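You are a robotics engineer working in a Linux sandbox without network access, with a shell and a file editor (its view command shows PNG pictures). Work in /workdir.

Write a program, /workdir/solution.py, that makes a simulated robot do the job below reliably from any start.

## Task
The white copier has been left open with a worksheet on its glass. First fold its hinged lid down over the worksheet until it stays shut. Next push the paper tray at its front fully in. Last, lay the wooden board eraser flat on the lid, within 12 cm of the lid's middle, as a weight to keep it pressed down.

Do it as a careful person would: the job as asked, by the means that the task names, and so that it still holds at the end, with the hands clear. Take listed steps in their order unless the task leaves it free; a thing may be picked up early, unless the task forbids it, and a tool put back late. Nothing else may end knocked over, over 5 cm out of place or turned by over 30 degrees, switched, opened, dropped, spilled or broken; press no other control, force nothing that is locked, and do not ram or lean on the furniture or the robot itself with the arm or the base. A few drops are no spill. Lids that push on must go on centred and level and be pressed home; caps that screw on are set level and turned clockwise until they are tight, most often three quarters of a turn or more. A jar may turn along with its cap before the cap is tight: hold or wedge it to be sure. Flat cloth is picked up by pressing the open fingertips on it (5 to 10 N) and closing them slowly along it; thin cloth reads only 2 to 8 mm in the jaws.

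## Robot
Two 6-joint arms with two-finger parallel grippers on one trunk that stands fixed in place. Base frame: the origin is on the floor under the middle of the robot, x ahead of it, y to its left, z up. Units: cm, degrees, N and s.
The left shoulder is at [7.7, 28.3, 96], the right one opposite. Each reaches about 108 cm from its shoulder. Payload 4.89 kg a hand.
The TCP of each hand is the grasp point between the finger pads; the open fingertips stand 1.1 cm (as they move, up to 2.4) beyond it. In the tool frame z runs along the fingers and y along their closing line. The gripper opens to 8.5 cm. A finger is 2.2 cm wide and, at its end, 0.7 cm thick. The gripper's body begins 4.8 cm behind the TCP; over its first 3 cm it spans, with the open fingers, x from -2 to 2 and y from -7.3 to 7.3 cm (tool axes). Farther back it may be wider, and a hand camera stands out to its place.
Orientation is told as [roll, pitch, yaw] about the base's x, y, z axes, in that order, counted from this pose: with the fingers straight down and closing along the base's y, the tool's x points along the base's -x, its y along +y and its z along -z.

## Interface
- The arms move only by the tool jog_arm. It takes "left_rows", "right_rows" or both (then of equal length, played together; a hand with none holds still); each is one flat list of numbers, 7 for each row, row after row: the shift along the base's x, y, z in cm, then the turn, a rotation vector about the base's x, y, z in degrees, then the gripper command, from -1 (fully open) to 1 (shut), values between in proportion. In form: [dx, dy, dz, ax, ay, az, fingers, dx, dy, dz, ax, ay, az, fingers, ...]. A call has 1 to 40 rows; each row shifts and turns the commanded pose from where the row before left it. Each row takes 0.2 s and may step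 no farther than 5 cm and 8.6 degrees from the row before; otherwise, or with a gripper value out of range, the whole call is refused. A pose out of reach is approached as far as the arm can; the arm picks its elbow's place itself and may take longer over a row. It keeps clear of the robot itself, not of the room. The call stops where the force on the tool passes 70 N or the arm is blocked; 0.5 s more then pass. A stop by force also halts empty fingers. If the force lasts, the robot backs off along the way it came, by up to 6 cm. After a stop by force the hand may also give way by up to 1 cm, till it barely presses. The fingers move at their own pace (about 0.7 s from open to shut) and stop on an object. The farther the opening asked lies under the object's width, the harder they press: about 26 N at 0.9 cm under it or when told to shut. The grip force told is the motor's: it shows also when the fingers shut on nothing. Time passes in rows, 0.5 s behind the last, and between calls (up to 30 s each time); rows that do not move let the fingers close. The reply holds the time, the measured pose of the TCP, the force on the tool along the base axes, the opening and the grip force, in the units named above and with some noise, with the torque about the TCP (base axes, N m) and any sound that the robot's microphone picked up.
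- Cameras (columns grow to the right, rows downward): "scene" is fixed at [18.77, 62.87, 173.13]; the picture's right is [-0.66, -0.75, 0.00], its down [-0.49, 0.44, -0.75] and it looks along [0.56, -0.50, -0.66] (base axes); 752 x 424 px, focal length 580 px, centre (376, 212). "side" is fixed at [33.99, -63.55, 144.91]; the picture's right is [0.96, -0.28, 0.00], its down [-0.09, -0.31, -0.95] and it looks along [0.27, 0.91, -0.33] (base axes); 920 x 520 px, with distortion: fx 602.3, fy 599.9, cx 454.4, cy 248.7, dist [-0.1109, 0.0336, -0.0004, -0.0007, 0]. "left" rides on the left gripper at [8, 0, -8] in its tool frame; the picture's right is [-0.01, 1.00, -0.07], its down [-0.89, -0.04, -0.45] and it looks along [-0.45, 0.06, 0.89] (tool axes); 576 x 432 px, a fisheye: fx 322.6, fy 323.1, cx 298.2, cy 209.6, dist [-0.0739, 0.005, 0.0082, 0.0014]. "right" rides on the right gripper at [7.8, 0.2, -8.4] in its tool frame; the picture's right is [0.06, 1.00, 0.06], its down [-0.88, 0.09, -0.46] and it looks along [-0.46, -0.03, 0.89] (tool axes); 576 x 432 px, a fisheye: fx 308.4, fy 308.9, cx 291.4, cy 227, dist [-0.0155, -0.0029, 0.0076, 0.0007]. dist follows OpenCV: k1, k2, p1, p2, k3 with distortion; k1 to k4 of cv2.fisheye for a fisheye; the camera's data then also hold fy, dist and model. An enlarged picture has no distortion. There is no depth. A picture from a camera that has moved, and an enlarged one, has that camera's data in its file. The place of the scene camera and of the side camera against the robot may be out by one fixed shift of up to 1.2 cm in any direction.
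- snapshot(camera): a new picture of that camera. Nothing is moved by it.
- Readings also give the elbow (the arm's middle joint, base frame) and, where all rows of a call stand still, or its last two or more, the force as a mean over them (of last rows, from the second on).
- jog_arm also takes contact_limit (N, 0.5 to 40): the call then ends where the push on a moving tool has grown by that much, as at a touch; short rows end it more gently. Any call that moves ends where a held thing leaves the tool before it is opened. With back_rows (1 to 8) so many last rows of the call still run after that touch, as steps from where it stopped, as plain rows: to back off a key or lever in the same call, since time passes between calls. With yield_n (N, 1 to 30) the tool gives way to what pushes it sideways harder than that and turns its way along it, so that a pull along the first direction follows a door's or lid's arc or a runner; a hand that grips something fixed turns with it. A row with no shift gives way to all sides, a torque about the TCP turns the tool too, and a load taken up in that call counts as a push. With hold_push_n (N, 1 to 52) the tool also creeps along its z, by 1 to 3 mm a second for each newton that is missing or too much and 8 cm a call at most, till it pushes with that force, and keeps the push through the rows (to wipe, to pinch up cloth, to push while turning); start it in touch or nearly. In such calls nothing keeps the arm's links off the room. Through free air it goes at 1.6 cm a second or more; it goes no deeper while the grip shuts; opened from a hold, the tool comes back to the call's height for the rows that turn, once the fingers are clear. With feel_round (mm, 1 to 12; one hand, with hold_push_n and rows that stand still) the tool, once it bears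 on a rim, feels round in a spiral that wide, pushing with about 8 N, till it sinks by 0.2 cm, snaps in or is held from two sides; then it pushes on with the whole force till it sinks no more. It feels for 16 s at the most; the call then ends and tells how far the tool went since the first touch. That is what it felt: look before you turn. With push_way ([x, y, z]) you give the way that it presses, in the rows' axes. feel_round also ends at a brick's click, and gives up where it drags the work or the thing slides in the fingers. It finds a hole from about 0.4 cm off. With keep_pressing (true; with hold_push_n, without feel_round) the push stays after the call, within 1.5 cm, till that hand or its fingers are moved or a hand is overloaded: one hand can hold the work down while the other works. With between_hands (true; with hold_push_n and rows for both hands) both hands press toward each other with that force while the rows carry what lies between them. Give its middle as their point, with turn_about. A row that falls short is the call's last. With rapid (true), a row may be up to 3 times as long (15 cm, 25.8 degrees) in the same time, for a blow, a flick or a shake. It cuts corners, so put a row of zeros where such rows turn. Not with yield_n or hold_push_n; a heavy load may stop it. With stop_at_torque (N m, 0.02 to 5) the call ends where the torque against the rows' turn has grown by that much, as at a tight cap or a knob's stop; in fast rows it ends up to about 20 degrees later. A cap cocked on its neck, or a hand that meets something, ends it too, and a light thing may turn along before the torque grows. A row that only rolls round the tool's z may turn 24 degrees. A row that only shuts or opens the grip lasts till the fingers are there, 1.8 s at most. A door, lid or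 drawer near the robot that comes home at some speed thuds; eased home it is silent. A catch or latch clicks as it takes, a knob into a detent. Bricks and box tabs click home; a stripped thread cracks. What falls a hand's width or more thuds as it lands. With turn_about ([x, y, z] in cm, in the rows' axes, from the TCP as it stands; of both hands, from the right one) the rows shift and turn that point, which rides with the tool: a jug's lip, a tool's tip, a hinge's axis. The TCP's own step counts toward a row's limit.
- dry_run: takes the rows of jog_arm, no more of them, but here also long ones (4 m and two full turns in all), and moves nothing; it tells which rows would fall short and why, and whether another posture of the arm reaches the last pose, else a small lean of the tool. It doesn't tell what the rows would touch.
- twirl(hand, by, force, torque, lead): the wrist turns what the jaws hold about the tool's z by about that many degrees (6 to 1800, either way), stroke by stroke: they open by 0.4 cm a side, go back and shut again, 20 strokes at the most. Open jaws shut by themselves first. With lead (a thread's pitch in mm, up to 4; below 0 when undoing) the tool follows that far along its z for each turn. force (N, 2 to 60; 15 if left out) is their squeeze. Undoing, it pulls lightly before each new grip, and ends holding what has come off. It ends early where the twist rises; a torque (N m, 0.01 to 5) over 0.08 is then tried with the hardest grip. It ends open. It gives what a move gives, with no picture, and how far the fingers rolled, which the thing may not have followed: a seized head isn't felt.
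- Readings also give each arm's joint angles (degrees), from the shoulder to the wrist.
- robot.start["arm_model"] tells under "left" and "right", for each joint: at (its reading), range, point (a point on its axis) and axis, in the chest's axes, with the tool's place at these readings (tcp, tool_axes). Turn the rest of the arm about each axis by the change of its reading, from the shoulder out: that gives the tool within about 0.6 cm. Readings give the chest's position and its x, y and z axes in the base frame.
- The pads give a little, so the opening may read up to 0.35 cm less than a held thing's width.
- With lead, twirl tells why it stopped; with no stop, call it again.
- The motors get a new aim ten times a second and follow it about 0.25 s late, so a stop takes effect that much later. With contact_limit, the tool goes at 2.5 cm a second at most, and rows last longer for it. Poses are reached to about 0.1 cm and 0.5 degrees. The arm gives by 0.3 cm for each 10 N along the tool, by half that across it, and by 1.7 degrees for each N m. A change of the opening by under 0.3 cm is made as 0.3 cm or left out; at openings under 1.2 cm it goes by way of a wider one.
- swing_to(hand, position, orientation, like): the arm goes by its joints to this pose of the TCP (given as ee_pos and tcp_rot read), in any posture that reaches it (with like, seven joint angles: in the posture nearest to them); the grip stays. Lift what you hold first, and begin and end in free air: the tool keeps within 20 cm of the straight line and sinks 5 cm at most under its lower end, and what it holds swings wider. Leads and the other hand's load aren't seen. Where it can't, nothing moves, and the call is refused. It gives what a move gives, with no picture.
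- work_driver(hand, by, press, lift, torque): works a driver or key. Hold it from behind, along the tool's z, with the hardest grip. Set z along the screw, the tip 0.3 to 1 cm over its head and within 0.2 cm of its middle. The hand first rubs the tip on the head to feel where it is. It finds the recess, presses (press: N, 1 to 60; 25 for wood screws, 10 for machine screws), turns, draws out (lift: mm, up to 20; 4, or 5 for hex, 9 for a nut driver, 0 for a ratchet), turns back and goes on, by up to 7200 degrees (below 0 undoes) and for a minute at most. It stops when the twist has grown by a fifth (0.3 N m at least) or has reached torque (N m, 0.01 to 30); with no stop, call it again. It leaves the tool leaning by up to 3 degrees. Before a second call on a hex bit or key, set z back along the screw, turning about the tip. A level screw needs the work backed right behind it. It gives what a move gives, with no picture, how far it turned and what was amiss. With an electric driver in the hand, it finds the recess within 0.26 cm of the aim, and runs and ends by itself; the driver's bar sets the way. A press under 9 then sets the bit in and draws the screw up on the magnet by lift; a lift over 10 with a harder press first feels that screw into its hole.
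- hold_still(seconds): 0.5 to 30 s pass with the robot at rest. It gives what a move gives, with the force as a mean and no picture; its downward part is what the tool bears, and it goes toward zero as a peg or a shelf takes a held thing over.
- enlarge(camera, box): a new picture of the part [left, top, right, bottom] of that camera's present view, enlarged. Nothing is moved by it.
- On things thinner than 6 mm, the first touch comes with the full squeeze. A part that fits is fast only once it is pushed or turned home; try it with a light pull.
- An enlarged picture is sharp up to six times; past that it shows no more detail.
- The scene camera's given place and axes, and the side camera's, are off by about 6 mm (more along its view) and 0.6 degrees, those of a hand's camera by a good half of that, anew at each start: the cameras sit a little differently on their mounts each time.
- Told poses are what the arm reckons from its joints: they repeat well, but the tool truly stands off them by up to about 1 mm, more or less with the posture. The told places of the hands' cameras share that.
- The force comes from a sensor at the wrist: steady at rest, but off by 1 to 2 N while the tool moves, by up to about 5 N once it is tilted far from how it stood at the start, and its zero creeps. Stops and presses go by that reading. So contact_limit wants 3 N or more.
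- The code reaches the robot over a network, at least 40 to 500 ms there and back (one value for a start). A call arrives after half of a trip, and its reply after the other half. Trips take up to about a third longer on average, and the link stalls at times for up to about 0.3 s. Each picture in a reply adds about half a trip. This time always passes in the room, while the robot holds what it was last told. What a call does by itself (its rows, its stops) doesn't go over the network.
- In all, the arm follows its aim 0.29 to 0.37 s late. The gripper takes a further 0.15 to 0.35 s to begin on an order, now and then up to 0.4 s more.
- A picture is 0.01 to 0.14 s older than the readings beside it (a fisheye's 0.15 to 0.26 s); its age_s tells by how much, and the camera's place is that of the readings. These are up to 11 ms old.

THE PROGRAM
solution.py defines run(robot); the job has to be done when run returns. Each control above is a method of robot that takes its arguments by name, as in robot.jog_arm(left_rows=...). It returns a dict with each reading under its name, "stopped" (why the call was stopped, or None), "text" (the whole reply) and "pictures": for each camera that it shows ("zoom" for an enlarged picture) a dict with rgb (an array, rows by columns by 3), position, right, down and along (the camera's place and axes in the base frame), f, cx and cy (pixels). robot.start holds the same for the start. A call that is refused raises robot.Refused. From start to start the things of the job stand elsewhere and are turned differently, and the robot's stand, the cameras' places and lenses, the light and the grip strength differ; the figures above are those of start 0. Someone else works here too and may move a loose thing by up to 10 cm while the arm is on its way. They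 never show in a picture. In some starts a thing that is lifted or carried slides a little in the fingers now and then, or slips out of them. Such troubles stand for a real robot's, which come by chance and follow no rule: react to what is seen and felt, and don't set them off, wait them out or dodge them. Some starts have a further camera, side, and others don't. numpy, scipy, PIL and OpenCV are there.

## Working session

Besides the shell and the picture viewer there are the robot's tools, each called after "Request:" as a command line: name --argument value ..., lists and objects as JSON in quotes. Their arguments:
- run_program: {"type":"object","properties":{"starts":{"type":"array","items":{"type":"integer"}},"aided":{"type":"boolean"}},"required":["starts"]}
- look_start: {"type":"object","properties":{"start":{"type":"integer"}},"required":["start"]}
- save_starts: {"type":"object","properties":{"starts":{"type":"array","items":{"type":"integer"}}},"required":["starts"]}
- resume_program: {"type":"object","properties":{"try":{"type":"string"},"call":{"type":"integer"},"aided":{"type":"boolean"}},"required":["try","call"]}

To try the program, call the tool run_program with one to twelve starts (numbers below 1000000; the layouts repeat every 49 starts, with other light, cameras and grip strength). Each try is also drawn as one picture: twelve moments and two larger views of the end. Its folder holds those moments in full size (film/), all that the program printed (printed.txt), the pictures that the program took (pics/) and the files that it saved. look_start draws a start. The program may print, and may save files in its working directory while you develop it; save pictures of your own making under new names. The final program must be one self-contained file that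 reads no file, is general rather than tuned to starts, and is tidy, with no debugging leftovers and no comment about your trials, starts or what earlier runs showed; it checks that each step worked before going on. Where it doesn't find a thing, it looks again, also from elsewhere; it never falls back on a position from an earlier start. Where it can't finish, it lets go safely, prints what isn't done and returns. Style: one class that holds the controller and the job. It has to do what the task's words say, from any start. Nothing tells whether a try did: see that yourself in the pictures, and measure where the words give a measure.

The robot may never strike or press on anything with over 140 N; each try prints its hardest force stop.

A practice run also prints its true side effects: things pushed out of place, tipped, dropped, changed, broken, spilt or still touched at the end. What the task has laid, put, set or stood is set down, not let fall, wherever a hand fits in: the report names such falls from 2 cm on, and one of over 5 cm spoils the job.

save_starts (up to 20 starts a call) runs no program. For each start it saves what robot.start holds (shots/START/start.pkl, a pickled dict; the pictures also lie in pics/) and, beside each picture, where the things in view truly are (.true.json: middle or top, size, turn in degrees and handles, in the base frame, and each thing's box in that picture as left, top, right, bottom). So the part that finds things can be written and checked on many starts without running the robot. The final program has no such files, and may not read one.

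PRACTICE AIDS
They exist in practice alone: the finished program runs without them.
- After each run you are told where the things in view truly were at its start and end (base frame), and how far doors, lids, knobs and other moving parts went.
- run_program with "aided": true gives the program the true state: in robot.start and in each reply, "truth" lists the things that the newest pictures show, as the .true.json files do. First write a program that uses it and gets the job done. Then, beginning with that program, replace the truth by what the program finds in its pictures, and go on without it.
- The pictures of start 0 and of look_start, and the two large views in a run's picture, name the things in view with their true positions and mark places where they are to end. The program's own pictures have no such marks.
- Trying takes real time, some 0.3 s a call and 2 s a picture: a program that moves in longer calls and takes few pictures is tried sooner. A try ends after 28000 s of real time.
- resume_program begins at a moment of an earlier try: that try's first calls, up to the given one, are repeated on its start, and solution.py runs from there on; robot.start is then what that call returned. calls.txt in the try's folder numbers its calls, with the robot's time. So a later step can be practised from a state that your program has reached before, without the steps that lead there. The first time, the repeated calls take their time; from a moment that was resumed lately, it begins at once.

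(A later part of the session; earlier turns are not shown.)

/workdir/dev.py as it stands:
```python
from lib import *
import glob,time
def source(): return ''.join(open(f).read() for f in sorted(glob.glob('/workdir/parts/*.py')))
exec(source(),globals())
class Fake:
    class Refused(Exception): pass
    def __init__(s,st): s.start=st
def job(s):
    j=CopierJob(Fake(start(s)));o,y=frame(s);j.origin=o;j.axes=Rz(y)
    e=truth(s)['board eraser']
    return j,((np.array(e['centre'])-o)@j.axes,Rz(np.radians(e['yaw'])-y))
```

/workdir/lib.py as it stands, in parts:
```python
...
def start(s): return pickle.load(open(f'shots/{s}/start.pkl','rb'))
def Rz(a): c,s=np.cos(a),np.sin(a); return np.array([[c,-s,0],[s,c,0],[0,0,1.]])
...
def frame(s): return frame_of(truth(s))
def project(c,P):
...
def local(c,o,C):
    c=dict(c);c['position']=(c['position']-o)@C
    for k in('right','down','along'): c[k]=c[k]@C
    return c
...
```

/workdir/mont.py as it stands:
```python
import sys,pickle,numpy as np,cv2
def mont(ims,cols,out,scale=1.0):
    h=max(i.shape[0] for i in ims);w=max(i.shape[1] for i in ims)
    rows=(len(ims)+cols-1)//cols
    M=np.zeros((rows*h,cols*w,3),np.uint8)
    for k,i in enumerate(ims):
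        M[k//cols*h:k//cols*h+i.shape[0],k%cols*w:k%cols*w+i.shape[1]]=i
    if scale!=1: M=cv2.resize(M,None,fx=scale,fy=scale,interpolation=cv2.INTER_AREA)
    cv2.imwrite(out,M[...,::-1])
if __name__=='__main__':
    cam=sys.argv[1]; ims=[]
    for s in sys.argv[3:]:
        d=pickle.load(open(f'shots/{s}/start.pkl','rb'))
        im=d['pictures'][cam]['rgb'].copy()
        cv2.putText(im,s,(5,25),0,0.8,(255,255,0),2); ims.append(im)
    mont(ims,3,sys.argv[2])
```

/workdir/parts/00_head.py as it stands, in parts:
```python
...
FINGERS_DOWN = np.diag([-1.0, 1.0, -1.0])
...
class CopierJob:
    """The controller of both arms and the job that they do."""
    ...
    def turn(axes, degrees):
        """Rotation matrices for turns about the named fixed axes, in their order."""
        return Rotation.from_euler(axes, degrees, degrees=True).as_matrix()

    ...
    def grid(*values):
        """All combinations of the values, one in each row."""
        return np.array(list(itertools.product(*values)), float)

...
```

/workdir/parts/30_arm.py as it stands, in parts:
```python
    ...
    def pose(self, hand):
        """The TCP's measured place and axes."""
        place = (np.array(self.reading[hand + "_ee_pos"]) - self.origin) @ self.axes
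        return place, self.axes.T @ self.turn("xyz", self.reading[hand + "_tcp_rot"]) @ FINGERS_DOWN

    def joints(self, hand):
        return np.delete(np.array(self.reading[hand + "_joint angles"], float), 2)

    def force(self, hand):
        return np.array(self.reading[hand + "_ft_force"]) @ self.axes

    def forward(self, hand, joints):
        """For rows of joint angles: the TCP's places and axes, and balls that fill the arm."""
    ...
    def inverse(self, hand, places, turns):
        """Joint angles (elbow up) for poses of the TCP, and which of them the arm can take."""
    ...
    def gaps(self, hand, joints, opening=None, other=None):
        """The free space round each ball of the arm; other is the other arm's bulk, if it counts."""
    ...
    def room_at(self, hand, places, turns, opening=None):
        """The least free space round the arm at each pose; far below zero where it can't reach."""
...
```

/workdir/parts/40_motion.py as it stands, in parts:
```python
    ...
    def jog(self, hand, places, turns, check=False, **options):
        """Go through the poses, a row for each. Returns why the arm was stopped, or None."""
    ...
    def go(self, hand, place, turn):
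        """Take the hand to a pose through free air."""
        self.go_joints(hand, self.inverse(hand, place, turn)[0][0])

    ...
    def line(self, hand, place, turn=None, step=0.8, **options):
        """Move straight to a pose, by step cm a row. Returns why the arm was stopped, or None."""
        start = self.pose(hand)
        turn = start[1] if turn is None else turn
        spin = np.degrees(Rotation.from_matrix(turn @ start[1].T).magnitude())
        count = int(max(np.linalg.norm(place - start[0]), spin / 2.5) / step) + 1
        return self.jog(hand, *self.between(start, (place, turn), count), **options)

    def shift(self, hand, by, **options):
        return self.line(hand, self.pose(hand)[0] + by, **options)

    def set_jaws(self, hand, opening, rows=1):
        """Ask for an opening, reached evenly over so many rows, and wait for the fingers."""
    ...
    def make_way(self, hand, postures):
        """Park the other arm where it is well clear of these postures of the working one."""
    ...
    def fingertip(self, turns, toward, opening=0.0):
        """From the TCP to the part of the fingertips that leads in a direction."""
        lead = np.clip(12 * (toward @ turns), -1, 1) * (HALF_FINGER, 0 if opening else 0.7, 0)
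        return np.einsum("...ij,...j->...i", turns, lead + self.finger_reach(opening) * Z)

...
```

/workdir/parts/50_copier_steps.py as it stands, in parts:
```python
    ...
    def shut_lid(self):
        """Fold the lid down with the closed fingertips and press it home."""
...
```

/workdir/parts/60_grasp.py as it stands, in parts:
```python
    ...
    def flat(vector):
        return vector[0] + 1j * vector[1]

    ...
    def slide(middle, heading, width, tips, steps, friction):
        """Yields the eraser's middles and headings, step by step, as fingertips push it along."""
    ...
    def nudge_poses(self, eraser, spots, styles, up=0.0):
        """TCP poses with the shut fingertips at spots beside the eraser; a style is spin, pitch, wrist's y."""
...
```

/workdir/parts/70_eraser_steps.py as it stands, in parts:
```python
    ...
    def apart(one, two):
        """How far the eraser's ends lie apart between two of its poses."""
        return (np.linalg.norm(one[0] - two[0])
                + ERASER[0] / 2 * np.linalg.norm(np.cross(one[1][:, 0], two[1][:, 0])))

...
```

Request:
run_program --starts '[22,30,9,21]' --aided true

```text
start 22: the program ran to its end; ended at 60 s after 19 calls; force stops 0; side effects: none; picture: runs/009_start22/film.png
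truly, at the start (base frame, cm): copier lid middle [72.5, -32.0, 102.9], turned to 47.6 degrees (shut 0.0, open 80.0); copier paper tray middle [55.3, -26.5, 81.7], slid to 8.6 (shut 0.0, open 22.0); board eraser middle [68.1, -55.1, 82.4], turned -12.0 degrees; framed tulip picture middle [55.9, -68.3, 134.4], turned 176.0 degrees
truly, at the end (base frame, cm): copier lid middle [68.6, -31.7, 92.0], turned to -0.0 degrees (shut 0.0, open 80.0); copier paper tray middle [64.0, -27.1, 81.7], slid to 0.0 (shut 0.0, open 22.0); board eraser middle [68.1, -55.1, 82.4], turned -12.0 degrees; sums worksheet middle [66.7, -31.3, 90.6], its own corners [[77.5, -17.4, 90.5], [55.9, -17.3, 90.5], [55.9, -45.2, 90.5], [77.5, -45.3, 90.6]], 100% lying open; copier copy key middle [62.0, -9.7, 90.9], slid to -0.0 (shut 0.0, open 0.3); copier middle [65.8, -27.2, 85.6], turned -94.0 degrees; stack of copier paper middle [64.6, -27.1, 82.0], turned -94.0 degrees; copier power key middle [71.5, -10.4, 90.9], slid to -0.0 (shut 0.0, open 0.3)
truly, parts that move: copier lid turns from 0 (shut) to 80 (open) degrees: 47.6 at the start, -0 to 47.6 on the way, -0 at the end; copier paper tray slides from 0 (shut) to 220 (open) mm: 86 at the start, -0 to 86 on the way, 0 at the end; copier power key slides from 0 (shut) to 3 (open) mm: -0 at the start, -0 to -0 on the way, -0 at the end; copier copy key slides from 0 (shut) to 3 (open) mm: -0 at the start, -0 to -0 on the way, -0 at the end

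start 30: the program ran to its end; ended at 94 s after 32 calls; force stops 0; side effects: none; picture: runs/009_start30/film.png
truly, at the start (base frame, cm): copier lid middle [92.6, -16.1, 102.9], turned to 48.3 degrees (shut 0.0, open 80.0); copier paper tray middle [73.3, -13.1, 81.6], slid to 10.0 (shut 0.0, open 22.0); board eraser middle [88.5, -39.0, 82.3], turned 13.0 degrees
truly, at the end (base frame, cm): copier lid middle [88.5, -16.4, 91.9], turned to -0.0 degrees (shut 0.0, open 80.0); copier paper tray middle [83.3, -12.5, 81.6], slid to 0.0 (shut 0.0, open 22.0); board eraser middle [93.4, -37.9, 82.3], turned 29.0 degrees; copier plug middle [107.8, -40.8, 90.6], turned -86.0 degrees; copier cord middle [105.4, -37.1, 82.1]; sums worksheet middle [86.6, -16.2, 90.4], its own corners [[95.3, -0.9, 90.4], [73.9, -3.9, 90.4], [77.8, -31.5, 90.4], [99.2, -28.6, 90.4]], 100% lying open; book bag middle [80.1, -49.7, 64.6], turned -176.0 degrees; copier middle [85.1, -12.3, 85.5], turned -86.0 degrees; stack of copier paper middle [83.9, -12.4, 81.9], turned -86.0 degrees; yarn cake middle [95.9, -23.6, 53.4]; yarn basket middle [89.3, -11.5, 61.6], turned -86.0 degrees
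truly, parts that move: copier lid turns from 0 (shut) to 80 (open) degrees: 48.3 at the start, -0 to 48.3 on the way, -0 at the end; copier paper tray slides from 0 (shut) to 220 (open) mm: 100 at the start, -0 to 100 on the way, 0 at the end; copier power key slides from 0 (shut) to 3 (open) mm: -0 at the start, -0 to -0 on the way, -0 at the end; copier copy key slides from 0 (shut) to 3 (open) mm: -0 at the start, -0 to -0 on the way, -0 at the end

start 9: the program ran to its end; ended at 68 s after 21 calls; force stops 0; side effects: the hand isn't clear of copier lid; picture: runs/009_start9/film.png
truly, at the start (base frame, cm): copier lid middle [92.2, 5.7, 102.0], turned to 47.8 degrees (shut 0.0, open 80.0); copier paper tray middle [71.4, 7.7, 80.8], slid to 11.47 (shut 0.0, open 22.0); board eraser middle [94.4, -21.8, 81.5], turned 7.0 degrees
truly, at the end (base frame, cm): copier lid middle [88.3, 5.3, 91.1], turned to -0.0 degrees (shut 0.0, open 80.0); copier paper tray middle [82.9, 9.0, 80.8], slid to 0.0 (shut 0.0, open 22.0); board eraser middle [94.4, -21.8, 81.5], turned 7.0 degrees; copier plug middle [108.4, -18.5, 89.8], turned -84.0 degrees; copier cord middle [106.0, -14.8, 81.3]; sums worksheet middle [86.3, 5.3, 89.6], its own corners [[94.5, 20.9, 89.6], [73.2, 17.1, 89.6], [78.1, -10.3, 89.6], [99.4, -6.5, 89.6]], 100% lying open; copier middle [84.7, 9.1, 84.7], turned -84.0 degrees; stack of copier paper middle [83.5, 9.0, 81.1], turned -84.0 degrees; book bag middle [81.1, -28.4, 63.8], turned -174.0 degrees
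truly, parts that move: copier lid turns from 0 (shut) to 80 (open) degrees: 47.8 at the start, -0 to 47.8 on the way, -0 at the end; copier paper tray slides from 0 (shut) to 220 (open) mm: 114.7 at the start, -0 to 114.7 on the way, 0 at the end; copier power key slides from 0 (shut) to 3 (open) mm: -0 at the start, -0 to -0 on the way, -0 at the end; copier copy key slides from 0 (shut) to 3 (open) mm: -0 at the start, -0 to -0 on the way, -0 at the end

start 21: the program ran to its end; ended at 132 s after 45 calls; force stops 0; side effects: none; picture: runs/009_start21/film.png
truly, at the start (base frame, cm): copier lid middle [81.6, 17.8, 101.3], turned to 47.6 degrees (shut 0.0, open 80.0); copier paper tray middle [64.2, 9.2, 80.1], slid to 10.0 (shut 0.0, open 22.0); board eraser middle [98.4, -0.7, 80.7], turned -50.0 degrees
truly, at the end (base frame, cm): copier lid middle [78.6, 15.4, 90.4], turned to -0.0 degrees (shut 0.0, open 80.0); copier paper tray middle [72.1, 15.6, 80.1], slid to 0.0 (shut 0.0, open 22.0); board eraser middle [78.5, 15.8, 92.9], turned -8.0 degrees; sums worksheet middle [76.9, 14.4, 88.9], its own corners [[75.3, 31.9, 88.9], [59.5, 17.2, 88.9], [78.6, -3.2, 88.9], [94.4, 11.5, 88.9]], 100% lying open; copier middle [73.5, 16.7, 83.9], turned -51.0 degrees; stack of copier paper middle [72.6, 15.9, 80.3], turned -51.0 degrees; copier power key middle [66.2, 32.9, 89.2], slid to -0.0 (shut 0.0, open 0.3); copier copy key middle [58.8, 26.9, 89.2], slid to -0.0 (shut 0.0, open 0.3); copier plug middle [108.4, 6.4, 89.0], turned -51.0 degrees; copier cord middle [104.3, 8.1, 80.5]; pencil box middle [59.5, 50.4, 85.0], turned -62.0 degrees; yarn basket middle [76.4, 19.7, 60.1], turned -51.0 degrees; pocket paint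 case middle [47.3, 42.5, 80.4], turned -51.0 degrees
truly, parts that move: copier lid turns from 0 (shut) to 80 (open) degrees: 47.6 at the start, -0 to 47.6 on the way, -0 at the end; copier paper tray slides from 0 (shut) to 220 (open) mm: 100 at the start, -0 to 100 on the way, 0 at the end; copier power key slides from 0 (shut) to 3 (open) mm: -0 at the start, -0 to -0 on the way, -0 at the end; copier copy key slides from 0 (shut) to 3 (open) mm: -0 at the start, -0 to -0 on the way, -0 at the end
```

```bash
cd /workdir && for s in 22 30 9 21; do echo == $s; sed -n '/^eraser/,$p' runs/009_start$s/printed.txt | cut -c1-120 | grep -v '^ *$' | grep -v '\^\^' | head -48; done
```

```text
== 22
eraser [-13.1  -27.64 -10.5 ] -8 0
NUDGE right [ 90.    0.  -27.9] [-11.03-23.58j -12.18-27.41j]
  plan 34 0.2s room 0.89
  60.2 l 32 [-65.23  28.03  16.56] F [-0.1 -0.2 -0.3] op 0.0 gap 8.22
nd, joints[0])
  File "solution.py", line 333, in go_joints
    stopped = self.follow(hand, self.plan(hand, goal))
  File "solution.py", line 789, in plan
    t=time.process_time();p=super().plan(h,*a,**k);print('  plan',len(p),'%.1fs'%(time.process_time()-t),'room %.2f'%s.g
  File "solution.py", line 296, in plan
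    raise RuntimeError(f"the {hand} arm has no clear way")
RuntimeError: the right arm has no clear way
== 30
eraser [-15.9  -26.86 -10.5 ] 9 0
NUDGE right [120.  -60.  -24.9] [-23.3 -28.04j -16.02-33.33j]
  plan 30 0.2s room 1.28
  58.1 r 40 [-24.87 -27.79  -4.71] F [-3.8 -2.5  1.6] op 0.0 gap 1.24
eraser [-15.9  -26.86 -10.5 ] 9 0
  61.4 r 10 [-24.81 -27.77  -8.57] F [-4.4 -2.2  2.1] op 0.0 gap 1.31
  67.3 r 25 [-17.37 -32.91  -8.67] F [-3.8 -2.7  2. ] op 0.0 gap 0.79
  68.5 r 1 [-17.65 -32.68  -8.67] F [-3.4 -3.4  2.4] op 0.0 gap 0.94
  70.6 r 6 [-17.64 -32.69  -4.66] F [-3.3 -3.   1.8] op 0.0 gap 0.94
eraser [-13.47 -26.53 -10.5 ] 16 0
expected [-12.23-27.46j] 40
NUDGE right [ 90.    0.  -25.5] [-20.68-28.6j  -16.3 -31.02j]
  plan 13 0.1s room 0.94
  76.5 r 18 [-20.7  -17.95  10.06] F [-3.1 -3.1  2.3] op 0.0 gap 7.70
  plan 28 0.1s room 0.96
  83.8 r 30 [-20.62 -28.43  -3.84] F [-0.1 -0.3  1.1] op 0.0 gap 1.01
eraser [-13.47 -26.53 -10.5 ] 16 0
  87.1 r 10 [-20.72 -28.47  -7.9 ] F [ 0.2 -0.2  1.4] op 0.0 gap 0.61
  90.8 r 14 [-16.4  -30.63  -7.71] F [-0.4 -0.9  0.9] op 0.0 gap 0.92
  92.0 r 1 [-16.63 -30.46  -7.75] F [ 0.1 -0.5  0.5] op 0.0 gap 1.09
  93.9 r 5 [-16.66 -30.47  -3.82] F [ 0.  -1.   0.6] op 0.0 gap 1.09
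eraser [-10.93 -26.11 -10.5 ] 25 0
expected [-11.07-26.81j] 35
Traceback (most recent call last):
  File "solution.py", line 796, in run
    j.shut_lid();print('TRAY');j.push_tray();j.lay_eraser()
  File "solution.py", line 748, in lay_eraser
    raise RuntimeError("no hand fits in beside the eraser")
RuntimeError: no hand fits in beside the eraser
== 9
eraser [-11.1  -31.79 -10.5 ] 1 0
NUDGE right [  0.  -30.  -21.9] [ -3.58-32.98j -12.49-31.7j ]
  plan 24 0.0s room 6.96
  54.2 l 16 [-64.94  12.96  31.  ] F [-0.2  0.6 -0.2] op 0.0 gap 8.21
  plan 45 1.1s room 1.19
  61.6 r 28 [-16.41  -6.03  37.29] F [ 0.8 -2.4 -2.5] op 0.0 gap 8.21
  68.0 r 27 [ -4.84 -29.66  -1.76] F [ 0.9 -1.3 -1.2] op 0.0 gap 0.02 the right forearm leant on something, up to 73 N h
  File "solution.py", line 647, in nudge
    if not self.hover(hand, places[0] + NUDGE_HOVER * Z, turns[0], 0.0):
  File "solution.py", line 634, in hover
    self.go_joints(hand, joints[0])
  File "solution.py", line 335, in go_joints
    raise RuntimeError(f"the {hand} arm did not arrive ({stopped})")
RuntimeError: the right arm did not arrive (stopped in row 25 (right hand): the arm was blocked (forearm on something ou
== 21
eraser [ -9.07 -29.23 -10.5 ] -89 0
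NUDGE right [-120.   -40.   -28.5] [ -4.82-26.16j -13.82-26.3j ]
  plan 52 0.5s room 0.71
  54.4 r 31 [-14.02 -19.56  10.17] F [ 0.2 -2.2  0.7] op 0.0 gap 7.76
  61.5 r 31 [ -5.86 -26.34  -4.23] F [ 0.3 -1.4 -0.3] op 0.0 gap 0.67
eraser [ -9.07 -29.23 -10.5 ] -89 0
  64.5 r 10 [ -5.97 -26.26  -8.24] F [-0.1 -0.7  1.5] op 0.0 gap 0.54
  70.3 r 25 [-14.99 -26.34  -8.17] F [ 0.  -1.6 -0.3] op 0.0 gap 0.75
  71.3 r 1 [-14.67 -26.31  -8.19] F [-0.1 -1.4 -0.3] op 0.0 gap 0.83
  73.3 r 6 [-14.64 -26.34  -4.23] F [ 0.2 -1.5 -0.8] op 0.0 gap 1.22
eraser [-15.04 -31.33 -10.5 ] -47 0
expected [-15.18-30.j] -47
PICK right [180.  -16.    8.   -1.9   0.    0. ] 6.3
  plan 11 0.1s room 1.22
  78.4 r 18 [-17.68 -17.96  10.04] F [ 0.4 -1.5 -0.4] op 0.0 gap 6.99
  80.8 r 4 [-17.65 -17.99  10.09] F [ 0.4 -1.2  0.2] op 6.28 gap 6.92
  plan 27 0.1s room 2.29
  87.3 r 27 [-17.74 -16.66  11.32] F [-0.2 -1.2  0.5] op 6.28 gap 7.91
  93.5 r 26 [-17.1  -30.25  -4.39] F [-0.4 -1.1  0.2] op 6.28 gap 2.28
eraser [-15.04 -31.33 -10.5 ] -47 0
  94.7 r 1 [-17.15 -30.12  -4.24] F [-0.4 -1.   0.3] op 6.28 gap 2.37
  97.9 r 12 [-16.7  -29.83  -8.83] F [-0.2 -1.2  0.5] op 6.28 gap 1.98
  101.1 r 9 [-16.68 -29.83  -8.81] F [-0.4 -1.2  0.8] op 4.88 gap 1.99
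  102.7 r 4 [-16.68 -29.83  -8.81] F [-0.2 -0.7  0.8] op 4.88 gap 2.07
  105.5 r 10 [-17.14 -30.17  -4.37] F [-0.6 -0.8 -1.1] op 4.88 gap 2.41
  plan 17 0.1s room 1.79
  120.4 r 29 [-15.95  -2.39   6.91] F [-0.5 -1.3 -0.3] op 4.88 gap 3.50
held [1.66 0.   2.3 ] [1.68 0.08 2.15] 8
  121.9 r 2 [-15.85  -2.36   6.04] F [-0.7 -1.1 -0.4] op 4.88 gap 2.67
  126.6 r 26 [-15.84  -2.38   3.67] F [-0.4 -1.2  1.7] op 4.88 gap 0.28 stopped in row 20 (right hand): the force on the
  129.4 r 9 [-15.86  -2.38   3.64] F [-0.8 -0.7  0.1] op 7.32 gap 0.21
  131.6 r 6 [-15.84  -2.41   8.14] F [-0.6 -0.8  0.4] op 7.32 gap 6.40
eraser [-14.1   -3.87   1.7 ] -47 0
```

```bash
cd /workdir && tail -3 runs/009_start9/calls.txt | cut -c1-700; grep -a RuntimeError: runs/009_start9/printed.txt; cat > fitpush.py <<'E'
from dev import *
j,_=job(0)
D=[p for f in sorted(glob.glob('runs/*/pushes.pkl')) for p in pickle.load(open(f,'rb')) if p[2] is not None and j.apart(p[0],p[2])>.1]
def sim(e,a,mu):
    N=int(abs(a[3]-a[2])/.1);g=j.slide(j.flat(e[0]),j.flat(e[1][:,0]),4.6,np.array([a[2]]),np.array([(a[3]-a[2])/N]),mu)
    for _ in range(N): m,h=next(g)
    return np.array([m[0].real,m[0].imag,-10.5]),Rz(np.angle(h[0]))
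for DRAG_RADIUS in (3.5,4.8,6,7.5):
    for mu in (0.0,.15,.3,.5,.8):
        E=np.array([j.apart(sim(e,a,mu),r) for e,a,r in D]);print(DRAG_RADIUS,mu,'%.2f'%E.mean(),E.round(1))
E
python fitpush.py
```

```text
19 61.6 s jog_arm
20 61.7 s dry_run
21 68.0 s jog_arm
RuntimeError: the right arm did not arrive (stopped in row 25 (right hand): the arm was blocked (forearm on something outside); the commanded pose is now the measured one)
3.5 0.0 1.08 [1.  0.9 1.3]
3.5 0.15 0.72 [0.9 0.6 0.6]
3.5 0.3 1.11 [1.1 1.4 0.9]
3.5 0.5 1.80 [1.3 2.8 1.3]
3.5 0.8 2.41 [1.4 4.1 1.8]
4.8 0.0 1.08 [1.  0.9 1.3]
4.8 0.15 0.72 [0.9 0.6 0.6]
4.8 0.3 1.11 [1.1 1.4 0.9]
4.8 0.5 1.80 [1.3 2.8 1.3]
4.8 0.8 2.41 [1.4 4.1 1.8]
6 0.0 1.08 [1.  0.9 1.3]
6 0.15 0.72 [0.9 0.6 0.6]
6 0.3 1.11 [1.1 1.4 0.9]
6 0.5 1.80 [1.3 2.8 1.3]
6 0.8 2.41 [1.4 4.1 1.8]
7.5 0.0 1.08 [1.  0.9 1.3]
7.5 0.15 0.72 [0.9 0.6 0.6]
7.5 0.3 1.11 [1.1 1.4 0.9]
7.5 0.5 1.80 [1.3 2.8 1.3]
7.5 0.8 2.41 [1.4 4.1 1.8]
```

View /workdir/runs/009_start9/film.png

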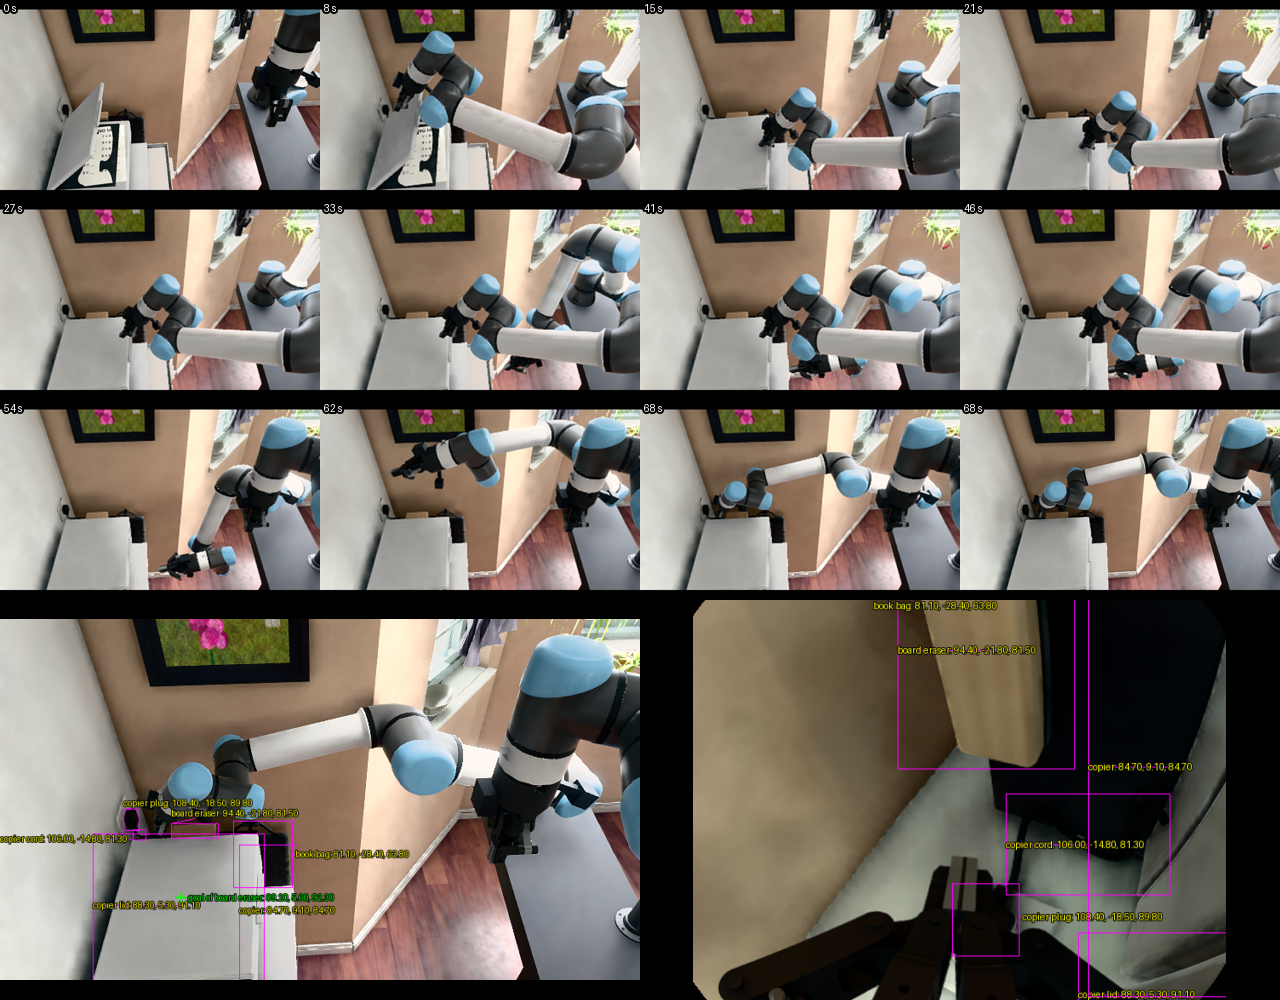

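```bash
cd /workdir && cat > solution.py <<'E'
import pickle
def run(robot):
    s=dict(robot.start)
    s['pictures']={c:robot.snapshot(camera=c)['pictures'][c] for c in ('scene','side','left','right')}
    pickle.dump(s,open('st.pkl','wb'))
    print(s['text'][:1200])
E
sed -i 's/^for DRAG_RADIUS in \(.*\):/import dev\nfor DRAG_RADIUS in \1:\n    dev.DRAG_RADIUS=DRAG_RADIUS/' fitpush.py; python fitpush.py | sort -k3 -n | head -5
```

```text
4.8 0.15 0.72 [0.9 0.6 0.6]
4.8 0.0 1.08 [1.  0.9 1.3]
4.8 0.3 1.11 [1.1 1.4 0.9]
6 0.15 1.13 [2.2 0.4 0.8]
6 0.3 1.26 [2.6 0.8 0.4]
```

Request:
resume_program --try "009_start9" --call 21 --aided true

```text
start 9: the program ran to its end; ended at 68 s after 4 calls; force stops 0; side effects: the hand isn't clear of copier lid; picture: runs/010_start9/film.png
truly, at the start (base frame, cm): copier lid middle [92.2, 5.7, 102.0], turned to 47.8 degrees (shut 0.0, open 80.0); copier paper tray middle [71.4, 7.7, 80.8], slid to 11.47 (shut 0.0, open 22.0); board eraser middle [94.4, -21.8, 81.5], turned 7.0 degrees
truly, at the end (base frame, cm): copier lid middle [88.3, 5.3, 91.1], turned to -0.0 degrees (shut 0.0, open 80.0); copier paper tray middle [82.9, 9.0, 80.8], slid to 0.0 (shut 0.0, open 22.0); board eraser middle [94.4, -21.8, 81.5], turned 7.0 degrees; copier plug middle [108.4, -18.5, 89.8], turned -84.0 degrees; copier cord middle [106.0, -14.8, 81.3]; sums worksheet middle [86.3, 5.3, 89.6], its own corners [[94.5, 20.9, 89.6], [73.2, 17.1, 89.6], [78.1, -10.3, 89.6], [99.4, -6.5, 89.6]], 100% lying open; copier middle [84.7, 9.1, 84.7], turned -84.0 degrees; book bag middle [81.1, -28.4, 63.8], turned -174.0 degrees; yarn cake middle [84.5, -3.0, 52.6]
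truly, parts that move: copier lid turns from 0 (shut) to 80 (open) degrees: 47.8 at the start, -0 to 47.8 on the way, -0 at the end; copier paper tray slides from 0 (shut) to 220 (open) mm: 114.7 at the start, -0 to 114.7 on the way, 0 at the end; copier power key slides from 0 (shut) to 3 (open) mm: -0 at the start, -0 to -0 on the way, -0 at the end; copier copy key slides from 0 (shut) to 3 (open) mm: -0 at the start, -0 to -0 on the way, -0 at the end
t: 68.0
left_ee_pos: [36.07, 16.85, 123.01]
left_tcp_rot: [0.1, 0.1, 5.7]
left_ft_force: [0.4, -0.1, 0.0]
left_moment: [0.01, 0.06, 0.01]
left_opening: 0.0
left_grasp_force: 58.1
left_joint angles: [19.9, -15.0, 0.0, 89.9, 74.8, 90.0, 25.6]
left_elbow: [-4.61, 45.09, 137.1]
right_ee_pos: [100.4, -19.01, 90.24]
right_tcp_rot: [-27.5, -29.4, 7.7]
right_ft_force: [1.0, -1.2, -1.2]
right_moment: [0.03, 0.02, -0.01]
right_opening: 0.0
right_grasp_force: 58.5
right_joint angles: [12.9, 70.2, 0.0, 28.6, 125.7, 120.0, 5.3]
right_elbow: [44.8, -32.41, 110.38]
right joints allow a turn about the tool's z of: [170.0, -180.0]
the right forearm leant on something, up to 73 N
chest position: [0.02, -0.0, 96.01]
chest axes: [[1.0, -0.0001, -0.0001], [0.0001, 1.0, 0.0001], [0.0001, -0.0001, 1.0]]
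hardest press of base, trunk or arm so far: 72 N
stops so far: 1
stopped in row 25 (right hand): the arm was blocked (forearm on something outside); the commanded pose is now the measured one
```

```bash
cd /workdir && cat > t.py <<'E'
from dev import *
names=['up']*5+['elb']+['fore']*10+['w1']*3+['w2']*2+['w3']*4+[n for n in ['tip','pad','pad2','spr','palm','base']+['cpl']*5 for _ in range(4)]+['cam','brk']+['blk']*4
j,e=job(9);st=pickle.load(open('runs/010_start9/st.pkl','rb'));j.reading=st
q=j.joints('right');p,R,c,r=j.forward('right',q);g=j.gaps('right',q,0.)[0]
print(p,j.pose('right')[0])
for k in range(3,19): print(names[k],c[0,k],r[k],'%.2f'%g[k])
print([(names[k],round(float(g[k]),2)) for k in g.argsort()[:5]])
P,Rr=j.nudge_poses(e,np.array(-3.58-32.98j),np.array([[0,-30,-21.9]]),4);print(j.inverse('right',P,Rr),q)
ims=[]
for n in ('scene','side'):
    cam=local(st['pictures'][n],j.origin,j.axes);im=cam['rgb'].copy()
    for a,b in zip(c[0],r):
        u=project(cam,a);z=(a-cam['position'])@cam['along']
        if z>5 and abs(u).max()<3000: cv2.circle(im,tuple(u.astype(int).tolist()),int(b*cam['f']/z),(255,0,0),1)
    ims.append(im)
mont(ims,2,'v/a.png')
E
python t.py
```

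```text
[[ -4.84 -29.69  -1.76]] [ -4.83 -29.66  -1.76]
up [-72.98 -25.1   14.81] 5.8 17.10
up [-63.05 -23.94  18.41] 5.8 14.11
elb [-61.67 -35.66  18.41] 5.8 2.59
fore [-55.75 -36.27  17.51] 4.1 2.83
fore [-52.12 -35.84  16.94] 4.1 3.26
fore [-48.48 -35.42  16.37] 4.1 3.68
fore [-44.85 -34.99  15.81] 4.1 4.11
fore [-41.22 -34.56  15.24] 4.1 4.54
fore [-37.58 -34.14  14.67] 4.1 4.96
fore [-33.95 -33.71  14.11] 4.1 5.39
fore [-30.31 -33.28  13.54] 4.1 5.82
fore [-26.68 -32.86  12.98] 4.1 6.24
fore [-23.05 -32.43  12.41] 4.1 6.67
w1 [-22.79 -34.62  12.41] 4.0 4.58
w1 [-23.55 -28.16  12.41] 4.0 10.08
w1 [-24.01 -24.19  12.41] 4.0 8.70
[('cpl', 0.02), ('cpl', 0.78), ('cpl', 0.85), ('cpl', 1.09), ('cpl', 1.93)]
(array([[ 10.84,  70.44,  31.53, 129.96, 117.55,   4.53]]), array([ True])) [ 12.9  70.2  28.6 125.7 120.    5.3]
```

View /workdir/v/a.png

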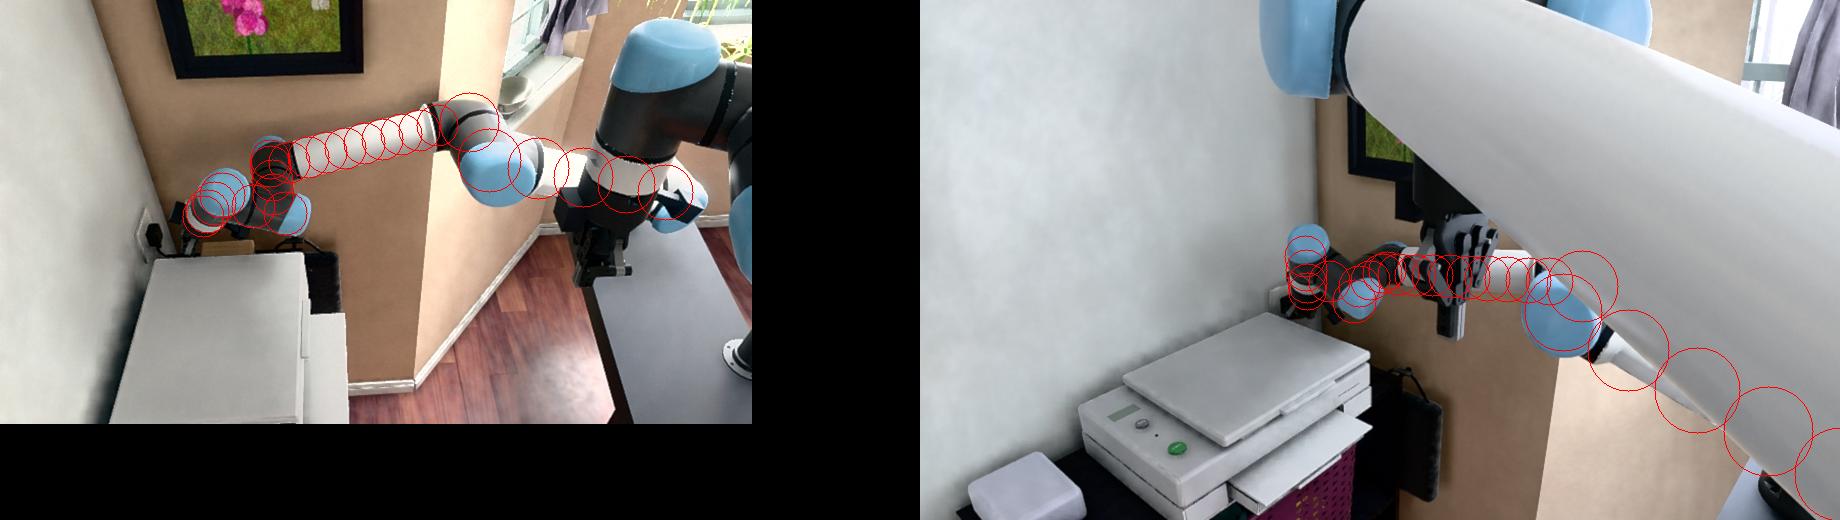

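```bash
cd /workdir && cat > probe_tail.py <<'E'

def probes(j):
    P=[((x,-36.5,18),-Y) for x in (-46,-50,-52,-54,-56,-58,-61,-64,-68,-73)]
    P+=[((-54,-36.5,0),-Y),((-54,-36.5,35),-Y),((-30,-37,30),-Y),((-38,-37,24),-Y),((-44,-37,32),-Y)]
    P+=[((-2,-15,12),X),((-34,-19,-1),X),((-34,-19,-4),X),((-34,-19,-7.5),X),((-34,-19,-10.5),X),((-34,-26,-13),X)]
    out=[]
    for p,d in P:
        R=j.turn('zyz',j.grid((0,90,180,-90),(-90,-80,-70),np.array((-30,-15,0,15,30))+(0 if d[0] else -90)))@FINGERS_DOWN
        pl=np.array(p)-2.42*R[...,2]
        r=np.minimum(j.room_at('right',pl,R,0.),2)+3*(R[...,2]@d)-99*~j.inverse('right',pl+8*d,R)[1];i=r.argmax();out.append((pl[i],R[i],d,r[i]))
    return out
def run(robot):
    j=CopierJob(robot);t=robot.start['truth'];T={x['name']:x for x in (t['things'] if isinstance(t,dict) else t)}
    j.origin=np.array(T['copier lid']['pivot']);d=j.origin-T['copier paper tray']['handles'][0]
    j.yaw=np.degrees(np.arctan2(d[1],d[0]));j.axes=j.turn('z',j.yaw)
    j.lid_angle=T['copier lid']['now'];j.tray_out=T['copier paper tray']['now'];j.fit_copier=lambda:0
    np.set_printoptions(precision=2,suppress=True)
    j.shut_lid();h='right'
    for p,R,d,r in probes(j):
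        if r<3.5: print(p,'skip');continue
        try:
            j.set_jaws(h,0.)
            j.make_way(h,j.inverse(h,p,R)[0]);j.go(h,p,R)
            st=j.shift(h,9*d,step=0.2,contact_limit=3.5)
            print(bool(st),j.pose(h)[0]+j.fingertip(j.pose(h)[1],d),j.force(h),R[:,2],R[:,0],(st or '')[30:60] if 'changed' not in (st or '') else '')
            j.line(h,p,R)
        except RuntimeError as e: print(p,e)
E
python -c "
from dev import *
exec(open('probe_tail.py').read())
for s in (1,2,11,14):
    j,e=job(s);print([round(float(x[3]),1) for x in probes(j)])"; cat parts/*.py probe_tail.py > solution.py
```

```text
[4.7, 4.9, 4.9, -96.1, -96.2, -96.0, -96.0, -195.0, -195.0, -195.0, -96.2, 4.9, 4.6, 4.6, 4.7, 4.8, 4.4, 4.4, 2.1, -96.2, 2.8]
[4.9, 4.9, 4.9, 4.9, -96.0, -96.0, 4.8, -96.0, -96.3, -195.0, -96.2, 4.9, 4.6, 4.7, 4.9, 4.8, 4.8, 4.8, 4.0, 3.0, 4.8]
[4.9, -96.0, -96.0, -96.0, -96.0, -195.0, -195.0, -96.3, -195.0, -195.0, -195.0, -96.0, 4.6, 4.9, 4.9, 4.8, -96.2, -96.2, -96.2, -96.2, -96.2]
[-96.0, -96.0, -96.2, -195.0, -195.0, -96.3, -195.0, -195.0, -195.0, -195.0, -195.0, 5.0, 4.7, 4.9, 4.9, 4.8, -195.0, -195.0, -195.0, -195.0, -195.0]
```

```bash
cd /workdir && python -c "
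from dev import *
exec(open('probe_tail.py').read())
for s in range(36):
    j,e=job(s);r=[round(float(x[3]),1) for x in probes(j)]
    if sum(x>3.5 for x in r)>18: print(s,r)"
```

```text
0 [4.6, 4.6, 4.6, 4.6, 4.6, 4.6, 4.6, 4.6, 4.6, 4.7, 4.6, 4.6, 4.6, 4.6, 4.6, -195.0, 5.0, 5.0, 5.0, 5.0, 5.0]
3 [4.6, 4.6, 4.6, 4.6, 4.6, 4.6, 4.6, 4.6, 4.6, -96.1, 4.6, 4.6, 4.4, 4.6, 4.6, -94.2, 5.0, 5.0, 5.0, 5.0, 5.0]
12 [4.6, 4.6, 4.6, 4.6, 4.6, 4.6, 4.7, 4.7, 4.9, 4.9, 4.6, 4.6, 4.6, 4.6, 4.6, -195.0, 5.0, 5.0, 5.0, 5.0, 5.0]
15 [4.7, 4.7, 4.9, 4.9, 4.9, 4.9, 4.9, 4.9, 4.9, 4.9, 4.9, 4.9, 4.6, 4.6, 4.7, -94.2, 5.0, 5.0, 5.0, 5.0, 5.0]
18 [4.6, 4.6, 4.6, 4.7, 4.7, 4.7, 4.9, 4.9, 4.9, 4.9, 4.7, 4.7, 4.6, 4.6, 4.6, -195.0, 5.0, 5.0, 5.0, 5.0, 5.0]
21 [4.6, 4.6, 4.7, 4.7, 4.7, 4.9, 4.9, 4.9, 4.9, 4.9, 4.7, 4.7, 4.6, 4.6, 4.6, -94.2, 5.0, 5.0, 5.0, 5.0, 5.0]
27 [4.6, 4.6, 4.6, 4.7, 4.7, 4.7, 4.7, 4.9, 4.9, 4.9, 4.7, 4.7, 4.6, 4.6, 4.6, -195.0, 5.0, 5.0, 5.0, 5.0, 5.0]
28 [4.6, 4.6, 4.6, 4.6, 4.6, 4.6, 4.6, 4.6, 4.7, 4.9, 4.6, 4.6, 4.6, 4.6, 4.6, -94.2, 5.0, 5.0, 5.0, 5.0, 5.0]
29 [4.6, 4.6, 4.6, 4.7, 4.7, 4.7, 4.9, 4.9, 4.9, 4.9, 4.7, 4.7, 4.6, 4.6, 4.6, -94.2, 5.0, 5.0, 5.0, 5.0, 5.0]
33 [4.7, 4.9, 4.9, 4.9, 4.9, 4.9, 4.9, 4.9, 4.9, 4.9, 4.9, 4.9, 4.6, 4.7, 4.7, -94.3, 5.0, 5.0, 5.0, 5.0, 5.0]
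```

Request:
run_program --starts '[33]' --aided true

```text
start 33: the program ran to its end; ended at 296 s after 106 calls; force stops 0; side effects: none; picture: runs/011_start33/film.png
truly, at the start (base frame, cm): copier lid middle [81.3, 23.2, 100.9], turned to 44.3 degrees (shut 0.0, open 80.0); copier paper tray middle [64.3, 11.7, 80.3], slid to 11.69 (shut 0.0, open 22.0); board eraser middle [96.4, 1.3, 81.0], turned 50.0 degrees
truly, at the end (base frame, cm): copier lid middle [78.9, 20.7, 90.6], turned to -0.0 degrees (shut 0.0, open 80.0); copier paper tray middle [64.3, 11.7, 80.3], slid to 11.69 (shut 0.0, open 22.0); board eraser middle [96.4, 1.3, 81.0], turned 50.0 degrees; book bag middle [95.0, -9.7, 63.3], turned -134.0 degrees; stack of copier paper middle [64.7, 12.1, 80.6], turned -44.0 degrees; sums worksheet middle [77.4, 19.5, 89.1], its own corners [[73.7, 36.7, 89.1], [59.8, 20.2, 89.1], [81.1, 2.2, 89.1], [95.0, 18.8, 89.2]], 100% lying open; yarn cake middle [81.3, 12.0, 52.1]; copier middle [73.7, 21.4, 84.2], turned -44.0 degrees; copier cord middle [105.4, 16.6, 80.8]; copier plug middle [109.6, 15.4, 89.3], turned -44.0 degrees; yarn basket middle [76.3, 24.8, 60.3], turned -44.0 degrees; yarn cake middle [72.3, 20.7, 52.1]; yarn cake middle [89.3, 20.3, 52.1]
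truly, parts that move: copier lid turns from 0 (shut) to 80 (open) degrees: 44.3 at the start, -0 to 44.3 on the way, -0 at the end; copier paper tray slides from 0 (shut) to 220 (open) mm: 116.9 at the start, 116.9 to 116.9 on the way, 116.9 at the end; copier power key slides from 0 (shut) to 3 (open) mm: -0 at the start, -0 to -0 on the way, -0 at the end; copier copy key slides from 0 (shut) to 3 (open) mm: -0 at the start, -0 to -0 on the way, -0 at the end
True [-46.66 -43.07  19.03] [-1.69  0.17  0.8 ] [ 0.24 -0.91 -0.34] [-0.09  0.33 -0.94] 
True [-50.76 -43.06  18.04] [-2.4   0.19  0.3 ] [ 0.26 -0.97 -0.  ] [-0.  0. -1.] 
True [-52.57 -43.05  18.08] [-1.49 -0.19  0.5 ] [ 0.26 -0.97 -0.  ] [-0.  0. -1.] 
True [-54.69 -43.05  18.05] [-1.77  0.1   0.2 ] [ 0.26 -0.97 -0.  ] [-0.  0. -1.] 
True [-56.7  -43.07  18.03] [-1.7   0.03  0.2 ] [ 0.26 -0.97 -0.  ] [-0.  0. -1.] 
True [-58.68 -44.33  17.97] [-2.61  0.4  -0.3 ] [ 0.26 -0.97 -0.  ] [-0.  0. -1.] 
False [-61.74 -45.77  17.98] [-1.62  0.1  -0.3 ] [ 0.26 -0.97 -0.  ] [-0.  0. -1.] 
False [-64.68 -45.68  18.  ] [-1.83  0.32 -0.6 ] [ 0.26 -0.97 -0.  ] [-0.  0. -1.] 
False [-68.71 -45.68  18.15] [-2.25  0.47  0.3 ] [ 0.26 -0.97 -0.  ] [-0.  0. -1.] 
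False [-73.66 -45.79  18.09] [-1.34  0.1   0.5 ] [ 0.26 -0.97 -0.  ] [-0.  0. -1.] 
True [-54.73 -43.04  -0.04] [-1.61  1.09 -0.1 ] [ 0.26 -0.97 -0.  ] [-0.  0. -1.] 
True [-54.72 -43.07  35.15] [-1.83  0.74 -0.3 ] [ 0.26 -0.97 -0.  ] [-0.  0. -1.] 
True [-30.63 -40.75  29.92] [-1.12  0.44 -1.1 ] [ 0.5  -0.87 -0.  ] [-0.  0. -1.] 
True [-38.62 -43.09  24.94] [-1.33  0.8   0.3 ] [ 0.24 -0.91 -0.34] [-0.09  0.33 -0.94] 
True [-44.57 -43.05  33.18] [-2.74  1.25 -0.3 ] [ 0.24 -0.91 -0.34] [-0.09  0.33 -0.94] 
[ -4.2  -14.41  12.83] skip
True [-28.53 -19.01  -1.16] [-1.42 -0.54 -1.3 ] [ 1.  0. -0.] [-0.  0. -1.] 
True [-28.5  -19.01  -4.11] [-1.14 -0.69 -1.2 ] [ 1.  0. -0.] [-0.  0. -1.] 
True [-28.51 -18.89  -6.3 ] [-1.01 -0.97 -0.5 ] [ 0.98  0.   -0.17] [-0.17  0.   -0.98] 
True [-28.42 -20.08  -9.89] [-0.08 -0.64 -1.5 ] [ 0.91  0.24 -0.34] [ 0.26 -0.97 -0.  ] 
True [-27.01 -26.04 -13.07] [-1.35 -0.19 -1.8 ] [ 1.  0. -0.] [-0.  0. -1.]
```

```bash
cd /workdir && python - <<'E'
from lib import *
o,y=frame(9)
open('probe_tail.py','w').write('''
def run(robot):
    st=dict(robot.start);import pickle
    j=CopierJob.__new__(CopierJob);j.robot=robot;j.reading=st;j.origin=np.array(%s);j.axes=j.turn('z',%f)
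    j.base={'right':np.array([6.,-42,96]),'left':np.array([6.,42,96])};j.asked={'right':0.};j.opening={'right':0.}
    np.set_printoptions(precision=2,suppress=True)
    h='right';q=j.joints(h)+(1.5,-8,0,0,0,0)
    p,R=j.forward(h,q)[:2];j.line(h,p[0],R[0])
    for k in range(70):
        q[0]-=0.08;p,R=j.forward(h,q)[:2];j.jog(h,p,R)
        l=[x for x in j.reading['text'].split('\\n') if 'leant' in x or 'touch' in x]
        lag=j.joints(h)[0]-q[0]
        if l or k%%6==0 or lag>.2: print(k,j.joints(h)[0],round(q[0],2),j.forward(h,j.joints(h))[2][0,5],l)
        if l or lag>.3: break
    j.shift(h,3*Y)
'''%(o.tolist(),np.degrees(y)))
E
cat parts/*.py probe_tail.py > solution.py
```

```text
(no output)
```

Request:
resume_program --try "009_start9" --call 21 --aided true

```text
start 9: the program ran to its end; ended at 95 s after 25 calls; force stops 0; side effects: none; picture: runs/012_start9/film.png
truly, at the start (base frame, cm): copier lid middle [92.2, 5.7, 102.0], turned to 47.8 degrees (shut 0.0, open 80.0); copier paper tray middle [71.4, 7.7, 80.8], slid to 11.47 (shut 0.0, open 22.0); board eraser middle [94.4, -21.8, 81.5], turned 7.0 degrees
truly, at the end (base frame, cm): copier lid middle [88.3, 5.3, 91.1], turned to -0.0 degrees (shut 0.0, open 80.0); copier paper tray middle [82.9, 9.0, 80.8], slid to 0.0 (shut 0.0, open 22.0); board eraser middle [94.4, -21.8, 81.5], turned 7.0 degrees; copier plug middle [108.4, -18.5, 89.8], turned -84.0 degrees; copier cord middle [106.0, -14.8, 81.3]; sums worksheet middle [86.3, 5.3, 89.6], its own corners [[94.5, 20.9, 89.6], [73.2, 17.1, 89.6], [78.1, -10.3, 89.6], [99.4, -6.5, 89.6]], 100% lying open; copier middle [84.7, 9.1, 84.7], turned -84.0 degrees; framed tulip picture middle [82.3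, -33.0, 133.5], turned -174.0 degrees
truly, parts that move: copier lid turns from 0 (shut) to 80 (open) degrees: 47.8 at the start, -0 to 47.8 on the way, -0 at the end; copier paper tray slides from 0 (shut) to 220 (open) mm: 114.7 at the start, 0 to 114.7 on the way, 0 at the end
0 14.4 14.32 [-64.21 -34.97  23.76] []
6 13.8 13.84 [-64.2  -35.37  23.89] []
12 13.4 13.36 [-64.15 -35.63  23.89] []
18 12.9 12.88 [-64.06 -35.95  23.82] []
22 12.5 12.56 [-64.05 -36.21  23.89] ['the right forearm leant on something, up to 4 N']
```

```bash
cd /workdir && python - <<'E'
s=open('probe_tail.py').read()
s=s[:s.index("    for k in range(70)")]+'''    def goto(q):
        a=j.joints(h);n=int(abs(q-a).max()/1.2)+1;p,R=j.forward(h,np.linspace(a,q,n+1)[1:])[:2];j.jog(h,p,R)
    goto(np.array([20,55,45,100,90,5.]))
    for lift,bend in ((55,50),(45,65),(35,80),(25,95),(15,105),(12,110),(13,115)):
        q=np.array([15,lift,bend,lift+bend,90,5.]);goto(q)
        for k in range(70):
            q[0]-=0.1;p,R=j.forward(h,q)[:2];j.jog(h,p,R)
            l=[x for x in j.reading['text'].split('\\n') if 'leant' in x or 'touch' in x]
            if l or j.joints(h)[0]-q[0]>.3: break
        c=j.forward(h,j.joints(h))[2][0];b=(j.base[h]-j.origin)@j.axes;a=np.radians(j.joints(h)[0]);out=np.array([np.cos(a),np.sin(a),0])@j.axes;K=np.array([-57,-43.05,0])-b
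        print(j.joints(h),'elbow',(c[5]-b)@out,'wrist',(c[15]-b)@out,'corner along %.2f inward %.2f'%(K@out,K@np.cross(Z,out)),l)
        q[0]=15;goto(q)
'''
open('probe_tail.py','w').write(s)
E
cat parts/*.py probe_tail.py > solution.py
```

```text
(no output)
```

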